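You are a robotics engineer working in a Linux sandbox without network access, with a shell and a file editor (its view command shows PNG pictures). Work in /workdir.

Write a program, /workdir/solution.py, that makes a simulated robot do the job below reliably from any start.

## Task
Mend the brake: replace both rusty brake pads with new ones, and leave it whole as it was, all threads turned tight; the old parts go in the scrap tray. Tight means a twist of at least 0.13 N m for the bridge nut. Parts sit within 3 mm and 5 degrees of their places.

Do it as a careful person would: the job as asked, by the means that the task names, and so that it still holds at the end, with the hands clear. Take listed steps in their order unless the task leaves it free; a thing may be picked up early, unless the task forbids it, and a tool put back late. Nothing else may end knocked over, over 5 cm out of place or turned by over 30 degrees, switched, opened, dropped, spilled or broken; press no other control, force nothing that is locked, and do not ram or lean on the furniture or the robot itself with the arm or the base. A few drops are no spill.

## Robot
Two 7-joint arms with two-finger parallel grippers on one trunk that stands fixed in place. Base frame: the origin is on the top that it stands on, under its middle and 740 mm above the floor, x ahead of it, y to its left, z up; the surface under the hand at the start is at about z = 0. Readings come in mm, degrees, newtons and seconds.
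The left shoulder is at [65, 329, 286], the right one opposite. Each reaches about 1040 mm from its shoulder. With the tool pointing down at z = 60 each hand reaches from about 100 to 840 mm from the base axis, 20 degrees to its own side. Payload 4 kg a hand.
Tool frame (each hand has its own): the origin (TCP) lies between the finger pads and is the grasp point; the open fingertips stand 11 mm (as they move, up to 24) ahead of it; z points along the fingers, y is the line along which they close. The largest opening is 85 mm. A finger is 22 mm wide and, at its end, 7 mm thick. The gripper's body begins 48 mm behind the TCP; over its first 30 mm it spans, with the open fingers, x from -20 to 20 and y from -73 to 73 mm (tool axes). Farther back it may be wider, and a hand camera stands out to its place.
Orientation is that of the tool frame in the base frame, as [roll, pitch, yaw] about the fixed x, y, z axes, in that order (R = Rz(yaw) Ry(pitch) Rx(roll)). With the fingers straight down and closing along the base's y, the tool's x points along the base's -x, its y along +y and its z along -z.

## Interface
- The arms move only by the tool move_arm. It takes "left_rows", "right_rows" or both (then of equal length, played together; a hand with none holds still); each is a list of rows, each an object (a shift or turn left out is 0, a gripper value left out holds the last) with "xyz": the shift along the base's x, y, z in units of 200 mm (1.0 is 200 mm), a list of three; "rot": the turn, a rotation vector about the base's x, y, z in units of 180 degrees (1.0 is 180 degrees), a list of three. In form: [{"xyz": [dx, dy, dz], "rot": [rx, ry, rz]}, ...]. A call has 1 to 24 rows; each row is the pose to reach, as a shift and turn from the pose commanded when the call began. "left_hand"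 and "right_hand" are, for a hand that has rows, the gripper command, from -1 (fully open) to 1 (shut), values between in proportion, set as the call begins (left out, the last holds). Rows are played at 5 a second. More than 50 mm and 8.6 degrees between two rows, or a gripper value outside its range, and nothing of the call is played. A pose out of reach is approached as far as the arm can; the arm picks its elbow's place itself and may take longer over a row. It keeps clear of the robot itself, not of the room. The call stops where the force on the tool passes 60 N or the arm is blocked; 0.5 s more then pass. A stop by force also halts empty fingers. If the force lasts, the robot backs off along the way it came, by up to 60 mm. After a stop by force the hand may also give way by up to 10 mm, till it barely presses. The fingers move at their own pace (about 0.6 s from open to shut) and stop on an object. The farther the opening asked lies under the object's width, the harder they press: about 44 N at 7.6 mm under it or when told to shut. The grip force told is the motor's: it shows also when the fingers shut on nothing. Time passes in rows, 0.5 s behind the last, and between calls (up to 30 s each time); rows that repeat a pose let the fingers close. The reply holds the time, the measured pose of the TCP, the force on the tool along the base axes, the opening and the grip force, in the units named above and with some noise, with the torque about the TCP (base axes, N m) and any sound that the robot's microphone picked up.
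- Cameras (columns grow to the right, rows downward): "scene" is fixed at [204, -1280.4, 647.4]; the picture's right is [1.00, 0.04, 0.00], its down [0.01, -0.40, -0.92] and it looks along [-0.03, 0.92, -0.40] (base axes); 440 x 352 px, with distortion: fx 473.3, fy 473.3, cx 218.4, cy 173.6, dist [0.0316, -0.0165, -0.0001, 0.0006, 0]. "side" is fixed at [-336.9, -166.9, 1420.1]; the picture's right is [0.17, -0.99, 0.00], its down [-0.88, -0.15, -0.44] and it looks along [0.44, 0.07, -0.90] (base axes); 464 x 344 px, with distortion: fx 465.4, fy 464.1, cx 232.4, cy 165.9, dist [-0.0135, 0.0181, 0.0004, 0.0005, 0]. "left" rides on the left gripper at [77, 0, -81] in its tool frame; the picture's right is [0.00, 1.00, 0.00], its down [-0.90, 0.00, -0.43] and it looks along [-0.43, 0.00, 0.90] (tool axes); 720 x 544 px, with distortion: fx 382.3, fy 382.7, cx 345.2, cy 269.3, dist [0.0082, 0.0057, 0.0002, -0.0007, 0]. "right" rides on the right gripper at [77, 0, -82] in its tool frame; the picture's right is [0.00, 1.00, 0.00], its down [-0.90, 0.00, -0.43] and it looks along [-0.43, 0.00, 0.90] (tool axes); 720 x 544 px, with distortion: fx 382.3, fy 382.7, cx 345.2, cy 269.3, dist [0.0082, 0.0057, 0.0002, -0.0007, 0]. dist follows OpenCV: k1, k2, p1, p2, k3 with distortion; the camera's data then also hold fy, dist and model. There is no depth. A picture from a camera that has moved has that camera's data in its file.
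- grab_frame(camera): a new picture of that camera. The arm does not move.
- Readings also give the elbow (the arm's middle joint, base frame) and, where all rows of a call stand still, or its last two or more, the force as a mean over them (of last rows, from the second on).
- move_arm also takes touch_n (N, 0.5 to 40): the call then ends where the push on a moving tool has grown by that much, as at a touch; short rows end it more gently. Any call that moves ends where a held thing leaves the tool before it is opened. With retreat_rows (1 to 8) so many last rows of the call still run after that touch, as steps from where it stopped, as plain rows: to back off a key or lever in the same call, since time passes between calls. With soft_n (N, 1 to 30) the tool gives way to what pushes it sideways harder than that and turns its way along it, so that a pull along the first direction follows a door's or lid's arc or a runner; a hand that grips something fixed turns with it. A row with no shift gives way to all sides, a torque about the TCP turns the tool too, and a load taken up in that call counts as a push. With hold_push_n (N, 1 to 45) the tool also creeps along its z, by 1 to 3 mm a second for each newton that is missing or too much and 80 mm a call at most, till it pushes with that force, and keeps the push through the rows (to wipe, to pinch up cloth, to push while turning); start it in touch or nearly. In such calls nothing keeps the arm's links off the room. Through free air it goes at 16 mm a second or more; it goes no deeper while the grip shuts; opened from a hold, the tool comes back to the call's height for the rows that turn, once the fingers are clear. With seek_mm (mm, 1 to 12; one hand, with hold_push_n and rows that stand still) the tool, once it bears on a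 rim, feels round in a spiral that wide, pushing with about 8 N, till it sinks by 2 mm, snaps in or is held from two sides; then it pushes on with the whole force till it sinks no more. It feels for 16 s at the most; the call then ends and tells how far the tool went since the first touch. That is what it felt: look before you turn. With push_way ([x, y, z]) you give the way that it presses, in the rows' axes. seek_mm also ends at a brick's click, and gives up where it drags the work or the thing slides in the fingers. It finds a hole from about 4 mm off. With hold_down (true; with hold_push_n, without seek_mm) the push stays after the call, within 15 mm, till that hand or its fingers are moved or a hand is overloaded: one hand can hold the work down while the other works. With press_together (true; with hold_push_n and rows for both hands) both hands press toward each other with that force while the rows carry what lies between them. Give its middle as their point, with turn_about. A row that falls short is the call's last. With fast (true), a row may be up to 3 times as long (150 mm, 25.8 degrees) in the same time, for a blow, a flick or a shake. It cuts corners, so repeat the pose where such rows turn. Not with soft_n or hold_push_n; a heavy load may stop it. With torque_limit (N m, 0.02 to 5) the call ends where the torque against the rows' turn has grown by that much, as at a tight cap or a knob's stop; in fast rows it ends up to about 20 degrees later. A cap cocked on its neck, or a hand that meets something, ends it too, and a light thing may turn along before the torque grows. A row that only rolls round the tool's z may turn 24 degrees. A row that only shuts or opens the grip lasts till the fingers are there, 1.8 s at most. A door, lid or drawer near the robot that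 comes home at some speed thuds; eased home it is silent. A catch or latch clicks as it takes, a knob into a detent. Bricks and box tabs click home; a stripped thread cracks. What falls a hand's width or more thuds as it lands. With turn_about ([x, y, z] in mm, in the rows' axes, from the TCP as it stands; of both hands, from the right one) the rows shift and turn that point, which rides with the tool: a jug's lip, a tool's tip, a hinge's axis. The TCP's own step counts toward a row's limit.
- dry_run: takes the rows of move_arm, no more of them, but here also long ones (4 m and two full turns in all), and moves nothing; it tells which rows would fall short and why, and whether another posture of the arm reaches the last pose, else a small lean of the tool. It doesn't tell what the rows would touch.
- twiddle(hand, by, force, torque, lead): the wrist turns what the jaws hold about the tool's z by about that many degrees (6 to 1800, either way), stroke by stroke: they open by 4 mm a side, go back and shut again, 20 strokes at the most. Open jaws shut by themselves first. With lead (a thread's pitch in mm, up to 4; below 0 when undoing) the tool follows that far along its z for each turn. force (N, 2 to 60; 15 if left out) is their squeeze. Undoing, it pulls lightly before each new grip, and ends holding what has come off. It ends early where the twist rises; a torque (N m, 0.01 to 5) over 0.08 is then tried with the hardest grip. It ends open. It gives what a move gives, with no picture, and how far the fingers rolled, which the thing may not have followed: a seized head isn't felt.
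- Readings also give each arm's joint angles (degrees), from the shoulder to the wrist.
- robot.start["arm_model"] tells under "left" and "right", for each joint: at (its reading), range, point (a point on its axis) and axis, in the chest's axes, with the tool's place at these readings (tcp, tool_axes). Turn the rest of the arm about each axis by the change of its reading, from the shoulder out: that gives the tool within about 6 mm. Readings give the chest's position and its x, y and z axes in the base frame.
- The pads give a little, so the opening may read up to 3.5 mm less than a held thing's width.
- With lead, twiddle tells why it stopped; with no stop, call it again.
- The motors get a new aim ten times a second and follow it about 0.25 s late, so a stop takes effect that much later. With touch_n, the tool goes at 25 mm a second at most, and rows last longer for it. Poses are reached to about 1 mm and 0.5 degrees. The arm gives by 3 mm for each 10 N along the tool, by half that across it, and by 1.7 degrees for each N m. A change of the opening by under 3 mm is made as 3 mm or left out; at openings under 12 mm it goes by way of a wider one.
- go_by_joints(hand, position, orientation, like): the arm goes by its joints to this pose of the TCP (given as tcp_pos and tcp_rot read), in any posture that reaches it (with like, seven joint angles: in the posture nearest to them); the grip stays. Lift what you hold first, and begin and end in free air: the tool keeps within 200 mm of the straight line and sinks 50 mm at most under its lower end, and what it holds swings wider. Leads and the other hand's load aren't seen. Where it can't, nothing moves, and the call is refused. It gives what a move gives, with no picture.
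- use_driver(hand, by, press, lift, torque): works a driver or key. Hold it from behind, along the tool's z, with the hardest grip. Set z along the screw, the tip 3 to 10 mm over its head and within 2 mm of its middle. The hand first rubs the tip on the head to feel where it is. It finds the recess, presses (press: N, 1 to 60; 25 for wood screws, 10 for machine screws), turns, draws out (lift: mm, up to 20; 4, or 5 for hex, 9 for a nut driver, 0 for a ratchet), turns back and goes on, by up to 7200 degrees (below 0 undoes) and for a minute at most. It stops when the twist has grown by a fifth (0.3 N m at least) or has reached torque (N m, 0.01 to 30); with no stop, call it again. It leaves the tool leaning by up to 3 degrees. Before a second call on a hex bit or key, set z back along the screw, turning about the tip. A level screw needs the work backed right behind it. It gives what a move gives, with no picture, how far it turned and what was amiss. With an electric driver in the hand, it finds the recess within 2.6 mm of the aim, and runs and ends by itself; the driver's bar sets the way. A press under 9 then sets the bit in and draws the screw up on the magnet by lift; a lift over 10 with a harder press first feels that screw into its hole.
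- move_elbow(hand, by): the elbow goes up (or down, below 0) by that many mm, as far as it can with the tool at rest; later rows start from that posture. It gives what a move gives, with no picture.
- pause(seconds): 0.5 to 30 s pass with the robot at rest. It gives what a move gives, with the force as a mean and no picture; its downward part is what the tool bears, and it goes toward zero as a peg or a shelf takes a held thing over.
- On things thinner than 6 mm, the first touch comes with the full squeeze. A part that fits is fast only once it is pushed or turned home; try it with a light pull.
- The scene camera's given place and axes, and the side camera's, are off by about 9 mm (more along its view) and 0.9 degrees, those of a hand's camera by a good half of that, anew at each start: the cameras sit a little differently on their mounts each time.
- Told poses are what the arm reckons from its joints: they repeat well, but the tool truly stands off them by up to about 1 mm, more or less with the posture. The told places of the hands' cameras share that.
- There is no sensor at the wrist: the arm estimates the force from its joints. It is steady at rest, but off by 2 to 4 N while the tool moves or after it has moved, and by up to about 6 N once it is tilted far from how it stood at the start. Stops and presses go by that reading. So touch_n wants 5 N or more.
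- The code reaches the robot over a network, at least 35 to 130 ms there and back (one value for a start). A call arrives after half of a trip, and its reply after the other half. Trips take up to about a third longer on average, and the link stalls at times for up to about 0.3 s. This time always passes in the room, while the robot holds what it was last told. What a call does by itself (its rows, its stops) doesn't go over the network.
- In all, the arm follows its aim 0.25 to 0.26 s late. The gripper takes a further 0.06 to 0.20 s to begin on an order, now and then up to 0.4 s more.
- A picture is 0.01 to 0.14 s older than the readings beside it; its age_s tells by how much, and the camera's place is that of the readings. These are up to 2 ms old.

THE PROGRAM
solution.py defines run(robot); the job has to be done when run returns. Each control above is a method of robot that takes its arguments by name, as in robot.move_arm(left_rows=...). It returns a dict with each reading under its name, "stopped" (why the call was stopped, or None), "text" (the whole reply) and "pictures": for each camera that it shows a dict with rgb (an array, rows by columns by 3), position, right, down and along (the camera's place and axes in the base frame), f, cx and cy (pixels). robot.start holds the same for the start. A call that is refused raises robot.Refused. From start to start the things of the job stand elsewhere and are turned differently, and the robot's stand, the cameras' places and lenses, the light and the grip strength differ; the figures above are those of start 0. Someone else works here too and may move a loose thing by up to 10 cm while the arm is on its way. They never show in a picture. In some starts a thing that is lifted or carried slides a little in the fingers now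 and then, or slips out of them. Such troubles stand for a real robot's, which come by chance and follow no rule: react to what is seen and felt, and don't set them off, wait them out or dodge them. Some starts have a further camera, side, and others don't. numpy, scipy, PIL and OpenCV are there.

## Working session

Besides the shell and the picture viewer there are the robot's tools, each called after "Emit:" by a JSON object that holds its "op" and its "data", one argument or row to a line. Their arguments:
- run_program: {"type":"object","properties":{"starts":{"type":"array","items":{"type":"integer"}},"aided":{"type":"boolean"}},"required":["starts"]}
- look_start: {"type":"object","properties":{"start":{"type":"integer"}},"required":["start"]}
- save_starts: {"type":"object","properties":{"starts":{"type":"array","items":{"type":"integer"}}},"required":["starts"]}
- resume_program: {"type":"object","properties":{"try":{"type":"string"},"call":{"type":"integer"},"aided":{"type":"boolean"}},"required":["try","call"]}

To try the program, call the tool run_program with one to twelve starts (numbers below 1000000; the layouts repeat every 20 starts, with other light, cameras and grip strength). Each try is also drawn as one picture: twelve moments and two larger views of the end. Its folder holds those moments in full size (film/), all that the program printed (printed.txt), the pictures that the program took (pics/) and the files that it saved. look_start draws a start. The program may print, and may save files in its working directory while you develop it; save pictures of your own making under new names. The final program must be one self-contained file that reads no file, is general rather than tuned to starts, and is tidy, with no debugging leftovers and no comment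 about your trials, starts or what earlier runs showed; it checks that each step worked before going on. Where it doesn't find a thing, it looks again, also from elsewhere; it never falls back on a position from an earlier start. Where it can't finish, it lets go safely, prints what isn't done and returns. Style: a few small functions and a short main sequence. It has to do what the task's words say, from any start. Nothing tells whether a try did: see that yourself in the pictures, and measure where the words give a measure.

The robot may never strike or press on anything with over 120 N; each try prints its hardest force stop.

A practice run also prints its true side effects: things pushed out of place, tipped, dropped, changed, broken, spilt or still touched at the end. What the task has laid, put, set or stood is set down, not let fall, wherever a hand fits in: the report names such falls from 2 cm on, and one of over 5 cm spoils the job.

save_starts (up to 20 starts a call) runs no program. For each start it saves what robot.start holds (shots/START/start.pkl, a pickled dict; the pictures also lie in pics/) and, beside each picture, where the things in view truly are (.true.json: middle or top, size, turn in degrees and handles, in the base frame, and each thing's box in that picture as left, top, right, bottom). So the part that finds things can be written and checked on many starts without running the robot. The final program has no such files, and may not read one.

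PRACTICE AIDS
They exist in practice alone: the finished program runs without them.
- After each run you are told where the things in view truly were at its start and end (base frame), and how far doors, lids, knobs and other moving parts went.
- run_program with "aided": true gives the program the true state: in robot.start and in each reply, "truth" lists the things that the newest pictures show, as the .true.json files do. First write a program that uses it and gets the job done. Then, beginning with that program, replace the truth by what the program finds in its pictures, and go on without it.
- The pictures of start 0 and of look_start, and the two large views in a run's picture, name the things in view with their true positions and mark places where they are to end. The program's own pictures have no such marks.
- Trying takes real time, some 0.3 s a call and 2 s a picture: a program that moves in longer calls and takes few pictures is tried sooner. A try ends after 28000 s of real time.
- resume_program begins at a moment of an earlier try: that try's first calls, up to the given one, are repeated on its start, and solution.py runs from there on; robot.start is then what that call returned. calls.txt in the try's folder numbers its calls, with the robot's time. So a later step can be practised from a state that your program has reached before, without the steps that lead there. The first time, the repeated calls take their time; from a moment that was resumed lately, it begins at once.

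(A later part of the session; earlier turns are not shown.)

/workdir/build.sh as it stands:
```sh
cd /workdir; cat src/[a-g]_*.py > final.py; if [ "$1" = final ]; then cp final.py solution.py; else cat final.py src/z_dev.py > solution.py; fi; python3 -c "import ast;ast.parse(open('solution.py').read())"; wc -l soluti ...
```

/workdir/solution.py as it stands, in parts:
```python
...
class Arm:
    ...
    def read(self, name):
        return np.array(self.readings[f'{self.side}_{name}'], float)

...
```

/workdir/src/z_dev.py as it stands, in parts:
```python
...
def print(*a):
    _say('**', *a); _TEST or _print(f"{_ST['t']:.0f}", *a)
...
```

```bash
cd /workdir; cat src/e_arm.py src/f_bench.py
```

```text
# ---------------------------------------------------------------- moving an arm

CROSSING = 235


class Arm:
    def __init__(self, robot, side, readings):
        self.robot, self.side, self.readings = robot, side, readings
        self.sign = 1 if side == 'left' else -1
        self.shoulder = np.add(readings['arm_model'][side]['point'][1], readings['chest position'])
        picture, camera = readings['pictures'][side], np.eye(4)
        camera[:3] = np.column_stack([picture[key] for key in ('right', 'down', 'along', 'position')])
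        self.mount = inv(self.pose) @ moved(step_of(camera))
        self.calibrated, self.resting, self.load = False, False, None

    def read(self, name):
        return np.array(self.readings[f'{self.side}_{name}'], float)

    @property
    def pose(self):
        turn = Rotation.from_euler('xyz', self.read('tcp_rot'), degrees=True).as_rotvec(degrees=True)
        return moved(np.r_[self.read('tcp_pos'), turn])

    @property
    def opening(self):
        return float(self.read('gripper_width'))

    def look(self):
        return View(self.robot.grab_frame(camera=self.side)['pictures'][self.side], self)

    def bearing(self, pose):
        x, y = place(pose, WRIST)[:2] - self.shoulder[:2]
        return np.degrees(np.arctan2(y, x))

    def twist(self, pose):
        """How far the wrist is rolled from the middle of its range in this pose."""
        return wrap(heading_of(pose) - self.bearing(pose))

    def strain(self, pose):
        """How awkward a pose is for this arm; infinite where it is out of reach."""
        wrist, twist = place(pose, WRIST) - self.shoulder, abs(self.twist(pose))
        to_other = norm(place(pose, WRIST)[:2] - self.shoulder[:2] * (1, -1))
        if not 245 < norm(wrist) < 728 or norm(wrist[:2]) < 150 or to_other < 130:
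            return np.inf
        cramped = max(0, 270 - norm(wrist[:2])) + max(0, 220 - to_other)
        return max(0, norm(wrist) - 690) + cramped + max(twist / 20, twist - 115)

    def path(self, goals, stride=48, swing=8.2):
        """Poses along straight lines through the goals, turning the way that the wrist has room for."""
        start, poses = self.pose, []
        rolled = -self.sign * self.read('joint angles')[6]
        twist = rolled + wrap(self.twist(start) - rolled)
        for goal in goals:
            turn = wrap(heading_of(goal) - heading_of(start))
            twist += turn - wrap(self.bearing(goal) - self.bearing(start))
            if abs(twist) > 185 and (abs(turn) > 35 or apart(goal, start) > 60):
                turn, twist = turn - 360 * np.sign(twist), twist - 360 * np.sign(twist)
            shift, lean = goal[:3, 3] - start[:3, 3], step_of(at(yaw=-turn) @ goal @ inv(start))[3:]
            count = int(max(norm(shift) / stride, np.hypot(turn, norm(lean)) / swing)) + 1
            for share in np.arange(1, count + 1) / count:
                poses.append(at(yaw=turn * share) @ moved(np.r_[0, 0, 0, lean * share]) @ start)
                poses[-1][:3, 3] = start[:3, 3] + shift * share
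            start = goal
        return poses

    def steps_to(self, poses):
        here = self.pose
        return [np.r_[pose[:3, 3] - here[:3, 3], step_of(pose @ inv(here))[3:]] for pose in poses]

    def rows(self, steps):
        return {f'{self.side}_rows': [{'xyz': (s[:3] / 200).tolist(), 'rot': (s[3:] / 180).tolist()} for s in steps]}

    def play(self, steps, opening=None, **limits):
        """Play one call. Tells whether it was stopped; raises if the load is lost."""
        if opening is not None:
            limits[f'{self.side}_hand'] = float(np.clip(1 - 2 * opening / 85, -1, 1))
        width = self.opening
        try:
            self.readings.update(self.robot.move_arm(**self.rows(steps), **limits))
        except self.robot.Refused as refusal:
            raise Trouble(f'a move was refused: {refusal}')
        stopped = self.readings['stopped']
        if self.load and (self.opening < width / 2 or 'left the tool' in (stopped or '')):
            part, self.load = self.load, None
            part.lose()
            raise Trouble(f'the {part.name} slipped out of the fingers')
        return bool(stopped)

    def reaches(self, goals):
        rows = self.rows(self.steps_to(self.path(goals, 400, 60)))
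        try:
            return 'every row is in reach' in self.robot.dry_run(**rows)['text']
        except self.robot.Refused:
            return False

    def go(self, *goals, opening=None, slack=4):
        poses = self.path(goals)
        while poses:
            now, poses = poses[:21], poses[21:]
            stopped = self.play(self.steps_to(now), opening)
            miss = self.steps_to(now[-1:])[0]
            if stopped and slack < 10 or norm(miss[:3]) > slack or norm(miss[3:]) > slack:
                raise Trouble(f'the {self.side} arm did not get to {now[-1][:3, 3].round()}')

    def clear(self, pose, load=()):
        """This pose, raised where need be till the fingers and these points in them pass over all on the table."""
        lowest = place(pose, [(0, 0, 25), *load])[:, 2].min()
        return above(pose, max(0, CROSSING - lowest))

    def route(self, start, goal, load=()):
        """Up, across and down."""
        if apart(start, goal) < 15:
            return [goal]
        raised = [(self.clear(pose, load), pose) for pose in (start, goal)]
        return [high for high, pose in raised if high[2, 3] > pose[2, 3] + 2] + [goal]

    @property
    def load_points(self):
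        return place(self.load.offset, corners(self.load.shape)) if self.load else ()

    def travel(self, goal, opening=None):
        self.go(*self.route(self.pose, goal, self.load_points), opening=opening)

    def shift(self, rise=0., turn=0., wait=0, hold=0, **options):
        """Move along and about the vertical, standing still for some rows before or after."""
        count = int(abs(turn) / 23.5) + 1
        shares = [0] * wait + list(np.arange(1, count + 1) / count) + [1] * hold
        return self.play([share * np.array([0, 0, rise, 0, 0, turn]) for share in shares], **options)

    def feel_to(self, height, force, stride=4, line=(0, 0, 1)):
        """Move along a line to this height of the TCP, or till something stops it twice. Gives the height left."""
        for _ in range(5):
            before = self.pose[2, 3]
            way = np.r_[line, 0, 0, 0] * (height - before) / line[2]
            count = min(int(norm(way) / stride) + 1, 23)
            self.play(np.linspace(way / count, way, count), touch_n=force)
            if abs(self.pose[2, 3] - height) < 1.5 or abs(self.pose[2, 3] - before) < 1:
                break
        return abs(height - self.pose[2, 3])

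    def grip(self, opening):
        self.shift(opening=opening)
        return self.opening

    def rise(self, height):
        """Go up to this height, drawing the hand in where it would be out of reach there."""
        if self.pose[2, 3] < height - 2:
            goal = above(self.pose, height - self.pose[2, 3])
            wrist = place(goal, WRIST) - self.shoulder
            share = np.sqrt(700 ** 2 - wrist[2] ** 2) / norm(wrist[:2])
            self.go(at(*wrist[:2] * min(0, share - 1)) @ goal, slack=200)

    def unwind(self):
        """Go by the joints to a plain posture, high over the table."""
        self.rise(380)
        try:
            self.readings.update(self.robot.go_by_joints(
                hand=self.side, position=[310, self.sign * 200, 450], orientation=[180, 0, -self.sign * 25],
                like=[30, 0, 0, 85, 0, 95, 0]))
        except self.robot.Refused as refusal:
            print(refusal)

    def fold(self, resting):
        """Swing the hand over its own shoulder, out of the other arm's way or back to the table."""
        way = [tool(x, self.sign * y, 460, self.sign * 40) for x, y in ((290, 220), (130, 400), (-150, 640))]
        if resting and not self.resting:
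            self.unwind()
            self.go(*way, slack=200)
        elif self.resting and not resting:
            self.go(*way[1::-1], slack=200)
        self.resting = resting


# ---------------------------------------------------------------- the bench: knowing where things are

LEVEL = (3, 3, .5, 0, 0, 4)
GOOD, LIKELY, SURE, MOST_LEAD = .45, .85, 1.2, .4
WALL, WORK_AREA = 415, np.array([(-400, -150), (330, 300)])
CELL, MAP_CORNER, MAP_SIZE = 5, np.array([-200, -700]), (220, 280)


def cells(points):
    """The row and column of each point on the map of the table."""
    return ((np.asarray(points)[..., :2] - MAP_CORNER) / CELL).round().astype(int).clip(0, np.subtract(MAP_SIZE, 1))


class Bench:
    def __init__(self, robot):
        readings = dict(robot.start)
        self.arms = [Arm(robot, side, readings) for side in ('left', 'right')]
        self.stand = Part('brake', 'red', STAND, (0, 360, []))
        self.tray = Part('scrap tray', 'yellow', TRAY, (0, 180, []), body=TRAY_WALLS)
        self.nuts, self.bridge, self.clip = [make_nut(), make_nut()], make_bridge(), make_clip()
        self.old_pads = [make_pad('rusty pad', 'rust') for _ in range(2)]
        self.new_pads = [make_pad('new pad', 'blue') for _ in range(2)]
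        self.parts = [self.stand, self.tray, self.bridge, self.clip, *self.nuts, *self.old_pads, *self.new_pads]
        self.bare = np.zeros(MAP_SIZE, bool)

    def others(self, part):
        return [p for p in self.parts if p.known and p is not part and (part.known or p.holder is not part)]

    def seat(self, part, seat):
        part.seat, part.lead = seat, MOST_LEAD
        part.put(self.stand.pose @ seat, self.stand)

    def match(self, view, part, pose, spans=(5, 5, 0, 0, 0, 4), spread=LEVEL, frame=None):
        """Fit a part near a pose; gives how well it fits, and the pose."""
        view.hiders[1:] = [(p.body, p.pose) for p in self.others(part)]
        frame = part.base(pose) if frame is None else frame
        return fit([view], part.shape, sweep(view, part.shape, pose, frame, spans), frame, spread)

    def refit(self, view, part):
        """Fit a part about where it was. It is turned end for end once the views so far favour that."""
        def rate(found):
            return found[0] + cover(view, part, found[1]) / 2

        def standing(pose):
            slack = .01 if part.holder is self.stand else 4
            spans, spread = (slack, slack, 0, 0, 0, 10), (slack, slack, .4, 0, 0, 20)
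            return max((self.match(view, part, pose @ at(yaw=yaw), spans, spread) for yaw in (0, -20, 20)), key=rate)

        if part.rest.period == 60:
            found = standing(part.pose)
            if part.holder is not self.stand and bore_on_top(view, found[1]) * found[1][2, 2] > .2:
                return standing(part.base(found[1]) @ part.rests[2 * part.upright].pose)
            return found
        fits = [self.match(view, part, pose) for pose in part.either_way(part.pose)[:1 + part.movable]]
        rates = [bore(view, found[1]) if part.shape is NUT else rate(found) for found in fits]
        lead = part.lead + rates[0] - rates[-1]
        part.lead = min(abs(lead), MOST_LEAD)
        return fits[0 if lead >= 0 else -1]

    def track(self, view, part, may_turn=False):
        """Update the pose of a part from a view. It is a trouble if it no longer lies about as it did."""
        if part.holder:
            self.track(view, part.holder)
        seated, before = part.holder is self.stand, part.pose
        if seated and part.shape is not NUT:
            return
        quality, pose = self.refit(view, part)
        score = quality + cover(view, part, pose)
        if quality < .6 and score < SURE and not seated:
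            near = part.base(before)[:3, 3]
            for rival, other in self.search(view, part, near, 150, part.rests, near[2:], 0)[:1]:
                if rival > max(LIKELY, score + .2) and not part.same(other, pose):
                    quality = score = 0
        if quality > GOOD or score > LIKELY:
            part.put(pose, part.holder)
        elif not seated and score < .6:
            part.lose()
        if not part.known or not (may_turn or part.same(before, part.pose)):
            raise Trouble(f'the {part.name} does not lie as it did')

    def track_load(self, view):
        """Update how the carried part sits in the fingers, in which it may have slid down or drooped."""
        arm, part = self.arm, self.arm.load
        frame = at(*arm.pose[:3, 3], heading_of(arm.pose))
        lever = place(inv(frame) @ part.pose, corners(part.shape[:1]).mean(0))[0]
        spans, spread = (2, 0, 2, 0, 4, 0), (1, .3, 2, .3, 3, .3)
        if part.shape is NUT:
            spans, spread = (0, 0, 2, 0, 0, 0), (.2, .2, 2, 0, 0, 0)
        fits = [self.match(view, part, nudged(part.pose, frame, (0, 0, -slide, 0, droop * np.sign(lever), 0)),
                           spans, spread, frame)
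                for slide in (0, -4, 4, -8, 8, 12, 16) for droop in (0, 8)[:1 + (abs(lever) > 20)]]
        quality, pose = max(fits, key=lambda f: f[0] + .1 * (f is fits[0]))
        if quality > GOOD:
            part.put(pose, arm)

    def sits(self, view, part):
        """Whether a view shows a part down in its seat, neither gone nor standing proud."""
        self.track(view, self.stand)
        home, *proud = [self.match(view, part, above(part.pose, gap), (1, 1, 0, 0, 0, 0), (1, 1, 1, 0, 0, 1))[0]
                        for gap in (0, 8, 16)]
        return home > max(.35, max(proud) - .15)

    def search(self, view, part, near, reach, rests, floors=(0, 154, 174), play=5):
        """Look for a part near a place, within some play of these floors. Gives scores and poses, the best first."""
        def wanted(spot):
            on_stand = spot[2] < 154 or norm(spot[:2] - self.stand.pose[:2, 3]) < 90
            return on_stand and norm(spot[:2] - near[:2]) < reach and self.beyond(spot) < 110

        view.hiders[1:] = [(p.body, p.pose) for p in self.others(part)]
        slack, found, rests = [min(5, part.size / 16)] * 2, [], rests[:2] if part.shape is NUT else rests
        for floor in floors[:1 + 2 * part.movable]:
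            for score, guess in best(guesses(view, part, rests, floor, wanted))[:8]:
                tilt = [10 * (part.tilt(guess) > 3)] * 2
                for pose in part.either_way(guess)[:2 - any(tilt)] if score > .2 else ():
                    quality, pose = self.match(view, part, pose, (*slack, 0, 0, 0, 8), (*slack, play, *tilt, 5))
                    found.append((quality + cover(view, part, pose), pose))
        return best(found)

    def nearest_inside(self, point):
        """The place nearest to a point in the area round the brake where the hands may roam."""
        return place(self.stand.pose, (*place(inv(self.stand.pose), point)[:2].clip(*WORK_AREA), 0))[:2]

    def beyond(self, point):
        return 0 if self.stand.offset is None else norm(point[:2] - self.nearest_inside(point))

    def in_tray(self, part, pose):
        return self.tray.known and all(np.abs(place(inv(self.tray.pose), part.base(pose)[:3, 3])) < (79, 59, 30))

    def floors(self, part, pose):
        """The heights of all that a part may lie on at this place."""
        x, y, _ = place(inv(self.stand.pose), part.base(pose)[:3, 3])
        if part.movable and abs(x) < 110 and -70 < y < 80:
            return 7.5, 154
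        if part.movable and self.in_tray(part, pose):
            return 4,
        return (0, 8, 22) if part in self.new_pads else (0,)

    def fit_both(self, views, part, pose):
        """Fit a part to two views, lying level on some floor or else askew. Gives a score and the pose."""
        starts = [pose, max((self.match(views[1], part, pose, (span, span, 0, 0, 0, 0)) for span in (1, 5, 12)),
                            key=lambda f: f[0] + cover(views[1], part, f[1]))[1]]
        tilt = 10 * (part.shape is not NUT and part.movable)
        spread = (5, 5, 20, tilt * (not part.long or part.tilt(pose) > 3), tilt, 5)
        rival, askew = fit(views, part.shape, pose, part.base(pose), spread, starts=starts)
        base = part.base(askew)
        gap = min((base[2, 3] - floor for floor in self.floors(part, askew)), key=abs)
        base[2, 3] -= gap
        quality, pose = fit(views, part.shape, base @ part.rest_of(askew).pose, base, (3, 3, 0, 0, 0, 4))
        lowest = place(askew, corners(part.shape))[:, 2].min()
        if part.movable and rival > quality + .12 and lowest > -5 and (gap > 8 or part.tilt(askew) > 4):
            quality, pose = rival, askew
        else:
            quality = max(quality, rival - .02 * abs(gap) - .02 * part.tilt(askew))
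        return quality + np.mean([cover(view, part, pose) for view in views]), pose

    def measure(self, part, near):
        """Look closer at a part from two sides. Gives a score and its pose."""
        views, found = [self.look_down(near, 290, side) for side in (50, -50)], (0, at(*near))
        for margin, rests in [(0, part.rests), (.2, part.tumbles())][:1 + (part.movable and part.shape is not NUT)]:
            if found[0] < SURE:
                roughs = self.search(views[0], part, near, 60, rests)
                fits = [self.fit_both(views, part, pose) for _, pose in roughs[:6]]
                found = best([found] + [fitted for fitted in fits if fitted[0] > found[0] + margin])[0]
        return found

    def meets_wall(self, pose):
        return place(inv(self.stand.pose) @ pose, hand_points(85))[:, 1].max() > WALL

    def can_go(self, goals):
        return not any(map(self.meets_wall, self.arm.path(goals))) and self.arm.reaches(goals)

    def look_down(self, point, height, aside=0):
        """A view from over a point of the table, or from as near to it as the arm gets with ease."""
        arm, spot = self.arm, self.nearest_inside(point)
        for share in (0, .2, .4, .6, 1) * 2:
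            x, y = spot + share * ((330, arm.sign * 70) - spot) + aside * self.stand.pose[:2, 1]
            poses = [tool(x, y, height, yaw_of(self.stand.pose) + turn) for turn in (0, 180, 90, 270)]
            for cost, pose in best((-arm.strain(pose) - 10 * (i > 1), pose) for i, pose in enumerate(poses)):
                if cost > -50 and place(inv(pose), point)[0] < 60 and self.can_go(arm.route(arm.pose, pose)):
                    arm.travel(pose, None if arm.load else 85)
                    return self.chart(arm.look())
            if share == 1:
                arm.unwind()
        return arm.look()

    def chart(self, view):
        """Note on the map where a view from high up shows bare table."""
        if view.tool[2, 3] > 350:
            points = np.c_[np.argwhere(np.ones(MAP_SIZE)) * CELL + MAP_CORNER, np.zeros(self.bare.size)]
            ahead = place(inv(view.camera), points)[:, 2] > 100
            pixels = view.project(points)
            seen = ahead & view.shows(pixels) & ~view.hidden(points, *view.hiders[0], 2)
            self.bare[seen.reshape(MAP_SIZE)] = view.mask('green')[tuple(pixels[seen].astype(int).T[::-1])]
        return view

    def footprints(self, parts):
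        outlines = [cells(place(p.pose, corners(p.shape)))[:, ::-1] for p in parts if p.known]
        return paint(np.zeros(MAP_SIZE, np.uint8), outlines, 1)

    def big_things(self):
        """The map of all that stands on the table or round it, leaving out small things."""
        _, labels, stats, _ = cv2.connectedComponentsWithStats((~self.bare).astype(np.uint8))
        return ~self.bare & (stats[labels, 4] > 250)

    def scan(self, part):
        """Look for a part where it was last, then from other places and lower down, then with the other hand."""
        places = list(place(self.stand.pose, [(230, 0, 0), (-170, 80, 0), (0, 0, 0), (0, 220, 0), (250, -100, 0),
                                              (-250, 220, 0), (-100, -130, 0)]))
        if part is self.tray:
            places.insert(0, places.pop(1))
        if part.offset is not None:
            places.insert(0, part.pose[:3, 3])
        for arm, height in itertools.product([self.arm] if self.arm.load else self.arms_in_turn(), (400, 290)):
            self.use(arm)
            found = [(0, at())]
            for point in places:
                for score, rough in self.search(self.look_down(point, height), part, point, 500, part.rests)[:3]:
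                    if score > .6 and all(apart(rough, pose) > 20 for _, pose in found):
                        found.append(self.measure(part, part.base(rough)[:3, 3]))
                    if found[-1][0] > SURE - .25 * (part.shape is NUT):
                        return found[-1][1]
            if best(found)[0][0] > LIKELY:
                return best(found)[0][1]

    def find(self, part):
        """Make sure of where a part is. One that slipped where its seat still guided it is first felt for there."""
        if part.known:
            return
        seat = None if part.seat is None else self.stand.pose @ part.seat

        def over_seat(pose, low, high):
            return seat is not None and apart(pose, seat) < 6 and low < pose[2, 3] - seat[2, 3] < high

        pose = None if over_seat(part.pose, 1, part.depth + 15) else self.scan(part)
        if seat is not None and (pose is None or over_seat(pose, -20, 8) and part.tilt(pose) < 3):
            self.seat(part, part.seat)
        elif pose is None:
            raise Missing(f'the {part.name} is nowhere to be seen')
        else:
            part.put(pose)

    def find_brake(self):
        for x, y, heading in ((290, 20, 0), (260, 0, -90), (250, -150, -45), (280, 180, -45)):
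            self.arm.travel(tool(x, y, 450, heading), 85)
            for score, pose in self.search(self.arm.look(), self.stand, (x, y), 1000, self.stand.rests)[:1]:
                if score > .85:
                    self.stand.put(pose)
                    for part, seat in zip([self.clip, self.bridge, *self.nuts, *self.old_pads],
                                          [CLIP_SEAT, BRIDGE_SEAT, *NUT_SEATS, *PAD_SEATS]):
                        self.seat(part, seat)
                    return
        raise Trouble('the brake is nowhere to be seen')

    def calibrate(self):
        """Learn how the hand's camera sits on its mount, from views of the brake all round."""
        arm, stand = self.arm, self.stand
        views, starts = [], []
        spots = sorted((stand.pose @ at(yaw=turn) @ tool(-25, 0, 275) for turn in range(0, 360, 90)), key=arm.strain)
        spots = sorted(spots[:3], key=arm.twist, reverse=arm.twist(arm.pose) > 0)
        for spot in [above(spots[0], 110)] + spots:
            arm.travel(spot, 85)
            views.append(arm.look())
            views[-1].hiders[1:] = [(p.body, p.pose) for p in self.others(stand)]
            rough = sweep(views[-1], STAND, stand.pose, stand.pose, (16, 16, 0, 0, 0, 0))
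            starts.append(self.match(views[-1], stand, rough, (4, 4, 0, 0, 0, 2), (5, 5, 6, 1, 1, 2),
                                     above(stand.pose, 154))[1])
        flat, told = at(*stand.pose[:2, 3], 0, yaw_of(stand.pose)), arm.mount
        quality, pose = fit(views, STAND, flat, flat, (20, 20, 0, 0, 0, 5), (5, 5, 6, 1, 1, 1), starts)
        if quality < .6:
            arm.mount = told
            raise Trouble(f'the views of the {arm.side} camera do not agree')
        stand.put(pose)
        arm.calibrated = True

    def arms_in_turn(self):
        return sorted(self.arms, key=lambda arm: arm is not self.arm)

    def use(self, arm):
        """Make this the working arm, the other resting. Unless it carries something, it takes a plain posture."""
        self.arms[1 - self.arms.index(arm)].fold(True)
        self.arm = arm
        arm.fold(False)
        if not arm.load:
            arm.unwind()
        if self.stand.offset is None:
            self.find_brake()
        if not arm.calibrated:
            self.calibrate()
```

```bash
cd /workdir; cat src/g_job.py
```

```text
# ---------------------------------------------------------------- planning a move

SHORT = at(z=-25)


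def survey(bench):
    bench.look_down(place(bench.stand.pose, (-120, 150, 0)), 420)


def free_spots(bench, part):
    """Three places behind the brake with room for a part and the hand, the best first."""
    taken = ~bench.bare | (bench.footprints(bench.others(part)) > 0)
    low, tall = (CELL * cv2.distanceTransform((~mask).astype(np.uint8), cv2.DIST_L2, 5)
                 for mask in (taken, bench.big_things()))
    line, rated = np.linspace((-.5, 0, 0), (.5, 0, 0), 15) * part.size, []
    for x, y in itertools.product(range(-350, 0, 10), range(100, 310, 10)):
        spot = bench.stand.pose @ at(x, y)
        under = tuple(cells(place(spot, line)).T)
        rated.append((3 * min(low[under].min(), 50) + min(tall[under].min(), 100) - np.hypot(x, y) / 20, spot))
    spots = []
    for _, spot in best(rated):
        if len(spots) < 3 and all(apart(spot, other) > 50 for other in spots):
            spots.append(spot)
    return spots


def laid_out(part, spots, lying):
    """Goals with their costs: the part lying in a given way on these spots, turned all round."""
    return [(15 * index, spot @ at(yaw=yaw) @ lying)
            for index, spot in enumerate(spots) for yaw in range(0, 360, 180 if part.long else 30)]


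def righted(part):
    """A fallen part stood up. One that no hold can stand up is tipped so far that it rolls over."""
    if part.upright or not (part.long or part.upside_down):
        return part.rests[0].pose
    tipped = moved((0, 0, 0, -40, 0, 0) if part.long else (0, 0, 0, 0, 60, 0)) @ part.rest.pose
    return above(tipped, -place(tipped, corners(part.shape))[:, 2].min())


def hindrance(bench, part, hand, opening, crowded):
    """How much is in the way of the hand in this pose; infinite if it meets the table, the wall or a known thing."""
    points = place(hand, hand_points(opening))
    if points[:, 2].min() < .5 or bench.meets_wall(hand):
        return np.inf
    column = np.vstack([points + (0, 0, rise) for rise in range(0, 121, 15)])
    column = column[column[:, 2] < 200]
    if any(other.meets(column) for other in bench.others(part)):
        return np.inf
    share = crowded[tuple(cells(points).T)].mean() * (hand[2, 3] < 50)
    return lean_of(hand) + lean_of(hand) ** 2 / 90 + 100 * (share > 0) + 200 * share


def efforts(bench, part, poses, grips):
    """How awkward it is to have the part in each of these poses, in each of these holds, with each arm."""
    crowded = bench.big_things() & ~bench.footprints([bench.stand, bench.tray]).astype(bool)
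    table = np.zeros((len(poses), len(grips), 2))
    for (i, pose), (k, hold) in itertools.product(enumerate(poses), enumerate(grips)):
        hand = pose @ hold.pose
        table[i, k] = [arm.strain(hand) + arm.strain(arm.clear(hand)) + .65 * hold.width for arm in bench.arms]
        if table[i, k].min() < np.inf:
            table[i, k] += hindrance(bench, part, hand, hold.opening, crowded)
    return table


def choose(bench, part, goals, detour=None):
    """The least awkward hold and goal that an arm can carry out. That arm is put to work.

    If a detour's cost is given, the goal may also be a free spot from which the goals are easier to reach.
    """
    held = bench.arm.load
    grips = [Hold(inv(part.offset), bench.arm.opening)] if held else part.holds
    stops = [] if detour is None else laid_out(part, free_spots(bench, part), part.rest.pose)
    costs, poses = zip(*goals, *stops)
    ends = efforts(bench, part, poses, grips) + np.array(costs)[:, None, None]
    for end, pose in zip(ends, poses):
        end[[hold.spare for hold in grips]] += np.inf if pose[2, 3] > 100 else 60
    for stop in ends[len(goals):]:
        stop += detour + (stop + ends[:len(goals)].min(0)).min()
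    totals = ends + efforts(bench, part, [part.pose], grips) + (0, 40 * (bench.arm is bench.arms[0]))
    totals += [[15 * sum(hold is other for other in part.missed) ** 2] for hold in grips]
    for index in np.argsort(totals.min((0, 1))):
        arm, table = bench.arms[index], totals[..., index]
        if table.min() < np.inf and (arm is bench.arm or not held):
            bench.use(arm)
            for hold, goal in ranked(table, grips, poses)[:50]:
                start, load = part.pose @ hold.pose, place(inv(hold.pose), corners(part.shape))
                way = [] if held else arm.route(arm.pose, above(start @ SHORT, 85)) + [start]
                if bench.can_go(way + arm.route(start, above(goal @ hold.pose, 60), load) + [goal @ hold.pose]):
                    return hold, goal
    if not held:
        part.lose()
    raise Trouble(f'no arm finds a way to move the {part.name}')


def ranked(table, grips, poses):
    """The holds and goals in the order of their costs, with no more than eight goals for a hold."""
    pairs = [(-table[i, k], hold, poses[i]) for k, hold in enumerate(grips) for i in table[:, k].argsort()[:8]]
    return [(hold, pose) for rating, hold, pose in best(pairs) if rating > -np.inf]


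# ---------------------------------------------------------------- handling parts

def take(bench, part, hold):
    """Feel the way down to a part, looking again as it comes nearer, and shut the fingers on it."""
    arm, short = bench.arm, hold.pose @ SHORT
    part.missed.append(hold)
    arm.travel(above(part.pose @ short, 85), hold.opening)
    for height, lower in ((83, 15), (13, 0)):
        bench.track(arm.look(), part)
        arm.go(above(part.pose @ short, height))
        if arm.feel_to((part.pose @ short)[2, 3] + lower, 10, 5) > 3:
            break
    else:
        goal = part.pose @ hold.pose
        if arm.feel_to(goal[2, 3], 10, 5, goal[:3, 2]) < 2:
            arm.go(goal)
            arm.grip(0)
            if any(abs(arm.opening - other.width) < min(2.5, other.width * .7) for other in part.holds):
                return part.missed.clear()
    part.lose()
    raise Trouble(f'the fingers did not shut squarely on the {part.name}')


def release(arm, part):
    arm.load = None
    part.put(part.pose)
    arm.grip(arm.opening + PLAY)
    back = arm.pose @ at(z=-20)
    arm.go(back, above(back, 30))


def lift(bench, part):
    """Draw a part straight up till it is clear of everything, and see how it hangs."""
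    arm, height = bench.arm, max(25, part.depth + 12) if part.pose[2, 3] > 100 else 25
    part.put(part.pose, arm)
    arm.load = part
    if arm.feel_to(arm.pose[2, 3] + height, 15, 5) > 3:
        release(arm, part)
        part.lose()
        raise Trouble(f'the {part.name} does not come free')
    arm.go(arm.clear(arm.pose, arm.load_points))
    bench.track_load(arm.look())


def set_down(bench, part, goal):
    arm = bench.arm
    arm.travel(above(goal @ inv(part.offset), 60))
    view = arm.look()
    bench.track_load(view)
    holder = bench.tray if bench.in_tray(part, goal) else None
    if holder:
        bench.track(view, holder)
    target = goal @ inv(part.offset)
    arm.go(above(target, 22))
    arm.feel_to(target[2, 3] - 6, 5)
    if arm.pose[2, 3] > target[2, 3] + 19:
        raise Trouble(f'something is in the way of the {part.name}')
    release(arm, part)
    part.put(goal, holder)
    part.seat = None
    if part.level:
        bench.track(arm.look(), part)
    else:
        part.lose()


def move(bench, part, goals, detour=None):
    hold, goal = choose(bench, part, goals, detour)
    take(bench, part, hold)
    lift(bench, part)
    set_down(bench, part, goal)


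def put_away(bench, part):
    """Set the part in the fingers down on a free spot."""
    set_down(bench, part, choose(bench, part, laid_out(part, free_spots(bench, part), part.rest.pose))[1])


def tell_ends(bench, nut):
    """Look at a lying nut from both ends, as far as there is room, to tell its bore from its dome."""
    arm = bench.arm
    for hand in [nut.base(nut.pose) @ at(yaw=heading) @ tool(20, 0, 55) for heading in ALONG]:
        effort = efforts(bench, nut, [nut.pose], [Hold(inv(nut.pose) @ hand, 73)])[0, 0, bench.arms.index(arm)]
        if nut.lead < .3 and effort < 140 and bench.can_go(arm.route(arm.pose, hand)):
            arm.travel(above(hand, 60), 85)
            arm.feel_to(hand[2, 3], 10, 5)
            bench.track(arm.look(), nut, may_turn=True)
    return nut.lead > .15


def fetch(bench, part, seat):
    """Take a part up, ready for a seat. If need be, first stand it up or move it to a better place."""
    seats = [(0, goal) for goal in part.turns(bench.stand.pose @ seat)]
    for _ in range(5):
        bench.find(part)
        ready = part.upright and part.level
        if not ready:
            survey(bench)
        unsure = part.shape is NUT and part.rest is part.rests[1] and not tell_ends(bench, part)
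        goals = seats if ready else laid_out(part, free_spots(bench, part), righted(part))
        hold, goal = choose(bench, part, goals, -1000 if unsure else 100)
        take(bench, part, hold)
        lift(bench, part)
        if goal[2, 3] > 100:
            return hold, inv(bench.stand.pose) @ goal
        set_down(bench, part, goal)
    raise Trouble(f'the {part.name} cannot be brought to its seat')


def aim(bench, part):
    """Hold a part straight over its seat, going by how both lie in the picture."""
    arm = bench.arm
    for gap, look in ((22, True), (5, True), (3, False), (3, False)):
        arm.travel(above(bench.stand.pose @ part.seat @ inv(part.offset), part.depth + gap))
        if look:
            view = arm.look()
            bench.track(view, bench.stand)
            bench.track_load(view)


def insert(bench, part, seat):
    """Lower a held part into its seat on the brake, feeling round for it if it bears on a rim."""
    arm, play, part.seat = bench.arm, np.clip(part.depth / 7, 2.5, 6), seat
    for _ in range(3):
        aim(bench, part)
        goal = bench.stand.pose @ seat @ inv(part.offset)
        home = goal[2, 3]
        arm.feel_to(home - play - 2, 6)
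        if arm.pose[2, 3] > home + play:
            arm.shift(hold=2, hold_push_n=8, seek_mm=3, push_way=[0, 0, -1])
            arm.feel_to(home - play - 2, 6)
        if arm.pose[2, 3] < home + play and apart(arm.pose, goal) < 6:
            return
        arm.feel_to(home + part.depth + 12, 15)
    raise Trouble(f'the {part.name} does not go into its seat')


# ---------------------------------------------------------------- turning the nuts

PITCH, STROKE = 1.25, 240
TIGHT = .13


def follow(bench, nut, hold):
    """Note how the nut in the fingers stands on its stud."""
    pose = inv(bench.stand.pose) @ bench.arm.pose @ inv(hold.pose)
    nut.put(bench.stand.pose @ pose, bench.stand)
    nut.seat = at(nut.seat[0, 3], 0, min(pose[2, 3], NUT_FREE), yaw_of(pose))


def comes_away(arm):
    """Whether the nut in the fingers follows a light pull."""
    arm.shift(hold=2)
    before = arm.read('force')[2]
    arm.shift(3.5, hold=2)
    if before - arm.read('force')[2] < 4.5:
        return True
    arm.shift(-3.5)
    return False


def regrip(arm, hold, turn, rise=0):
    arm.shift(rise, turn, wait=4, opening=hold.opening)
    if arm.grip(0) < hold.width - 2:
        raise Trouble('the nut is gone from between the fingers')


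def unscrew(bench, nut, hold):
    arm = bench.arm
    for _ in range(14):
        if arm.shift(PITCH * STROKE / 360, STROKE):
            raise Trouble('the nut does not turn')
        follow(bench, nut, hold)
        if nut.pose[2, 3] > NUT_FREE + .3 and comes_away(arm):
            return follow(bench, nut, hold)
        regrip(arm, hold, -STROKE)
    raise Trouble('the nut does not come off')


def tighten(arm, hold):
    """Turn on in small steps till the wrist feels well over the twist asked for."""
    arm.shift(hold=5, opening=hold.opening)
    arm.shift(hold=2)
    idle, twists = arm.read('wrist_torque')[2], [0]
    arm.grip(0)
    for _ in range(6):
        arm.shift(turn=-3)
        twists.append(arm.read('wrist_torque')[2] - idle)
        if min(twists[-2:]) > 2.5 * TIGHT:
            return True
    return False


def screw_on(bench, nut, hold):
    arm = bench.arm
    start, slide = heading_of(arm.pose), (inv(nut.offset) - hold.pose)[2, 3]
    arm.load = None
    bench.seat(nut, nut.seat)
    arm.shift(-1)
    for stroke in range(14):
        tight = arm.shift(-PITCH * STROKE / 360, -STROKE, torque_limit=.3) and tighten(arm, hold)
        if stroke:
            follow(bench, nut, hold)
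        if tight and stroke < 7:
            raise Trouble('the nut jams before it is home')
        if tight:
            return
        if stroke == 1 and comes_away(arm):
            raise Trouble('the nut does not take the thread')
        regrip(arm, hold, 60 * min(5, (start - heading_of(arm.pose) + 30) % 360 // 60), -slide * (stroke == 0))
    raise Trouble('the nut does not come tight')


# ---------------------------------------------------------------- the job

def park(bench, part):
    """Take a part off the brake and lay it behind it."""
    bench.find(part)
    if part.pose[2, 3] > 100:
        survey(bench)
        move(bench, part, laid_out(part, free_spots(bench, part), part.rest.pose))


def remove_nut(bench, nut):
    bench.find(nut)
    if nut.holder is not bench.stand:
        return park(bench, nut)
    arm = bench.arms[0]
    bench.use(arm)
    survey(bench)
    hold = min(nut.rest.holds[:6], key=lambda hold: abs(arm.twist(nut.pose @ hold.pose) + STROKE / 2))
    take(bench, nut, hold)
    unscrew(bench, nut, hold)
    lift(bench, nut)
    put_away(bench, nut)


def scrap(bench, pad):
    bench.find(bench.tray)
    bench.find(pad)
    if not bench.in_tray(pad, pad.pose):
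        goals = []
        for spot in (bench.tray.pose @ at(x, y, 4) for x in (-35, 35) for y in (-22, 22)):
            cost = 4 * max(0, 65 - min(apart(spot, p.pose) for p in bench.others(pad) if p is not bench.tray))
            goals += [(cost, spot @ at(yaw=yaw) @ rest.pose) for yaw in (0, 180) for rest in (pad.rest, pad.rests[0])]
        move(bench, pad, goals, 200)
    if not bench.in_tray(pad, pad.pose):
        raise Trouble('the rusty pad is not yet in the tray')


def mount(bench, part, seat):
    """Put a part in its seat. If it then doesn't look right, it is taken from there and put in once more."""
    first_time = part.holder is not bench.stand
    _, seat = fetch(bench, part, seat)
    insert(bench, part, seat)
    release(bench.arm, part)
    bench.seat(part, seat)
    if first_time and not bench.sits(bench.arm.look(), part):
        raise Trouble(f'the {part.name} does not seem to sit in its seat')


def mount_nut(bench, nut, x):
    remove_nut(bench, nut)
    bench.use(bench.arms[0])
    hold, _ = fetch(bench, nut, at(x, 0, NUT_FREE))
    arm, stud = bench.arm, bench.stand.pose @ at(x)
    insert(bench, nut, at(x, 0, NUT_FREE, arm.bearing(stud) + STROKE / 2 - heading_of(stud @ hold.pose)))
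    screw_on(bench, nut, hold)
    release(arm, nut)
    bench.seat(nut, nut.seat)


def get_clear(bench):
    """Let go of what isn't carried, rise, and lay down what is."""
    arm = bench.arm
    if not arm.load:
        arm.grip(max(arm.opening, 8) + PLAY)
    arm.feel_to(max(arm.pose[2, 3], 280), 20, 10)
    arm.unwind()
    if bench.stand.offset is not None:
        bench.find(bench.stand)
    if arm.load:
        survey(bench)
        put_away(bench, arm.load)


def attempt(bench, step, *args):
    """Do a step, starting it afresh after each trouble. Tells whether it got done."""
    for tries in range(8):
        try:
            if tries:
                get_clear(bench)
            step(bench, *args)
            return True
        except Trouble as trouble:
            print(trouble)
            if isinstance(trouble, Missing):
                break
    return False


def run(robot):
    bench = Bench(robot)
    steps = [('find the brake', Bench.use, bench.arms[0]),
             *[(f'find the {part.name}', Bench.find, part) for part in (*bench.new_pads, bench.tray)],
             *[('take off a nut', remove_nut, nut) for nut in bench.nuts],
             ('take off the bridge', park, bench.bridge), ('take off the clip', park, bench.clip),
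             *[('scrap a rusty pad', scrap, pad) for pad in bench.old_pads],
             *[('put in a new pad', mount, pad, seat) for pad, seat in zip(bench.new_pads, PAD_SEATS)],
             ('put on the clip', mount, bench.clip, CLIP_SEAT), ('put on the bridge', mount, bench.bridge, BRIDGE_SEAT),
             *[('screw on a nut', mount_nut, nut, x) for nut, x in zip(bench.nuts, STUDS)]]
    while steps and attempt(bench, *steps[0][1:]):
        steps.pop(0)
    attempt(bench, get_clear)
    print('not done: ' + ', '.join(step[0] for step in steps) if steps else 'the brake is mended')
```

```bash
cd /workdir; sed -i "s/^_TEST = 'flip'/_TEST = None/" src/z_dev.py; sh build.sh final; awk 'length>120{print FILENAME": "FNR": "length}' solution.py; python3 -m pyflakes solution.py 2>&1 | head; python3 - <<'E'
import re,ast
s=open('/workdir/solution.py').read()
t=ast.parse(s)
names=set()
for n in ast.walk(t):
    if isinstance(n,(ast.FunctionDef,ast.ClassDef)): names.add(n.name)
for n in t.body:
    if isinstance(n,ast.Assign):
        for x in ast.walk(n.targets[0]):
            if isinstance(x,ast.Name): names.add(x.id)
print([n for n in names if len(re.findall(r'\b'+n+r'\b',s))<2])
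E
ls runs | tail -3
```

```text
1465 solution.py
python3.13: No module named pyflakes
['run']
027_start33
027_start39
027_start42
```

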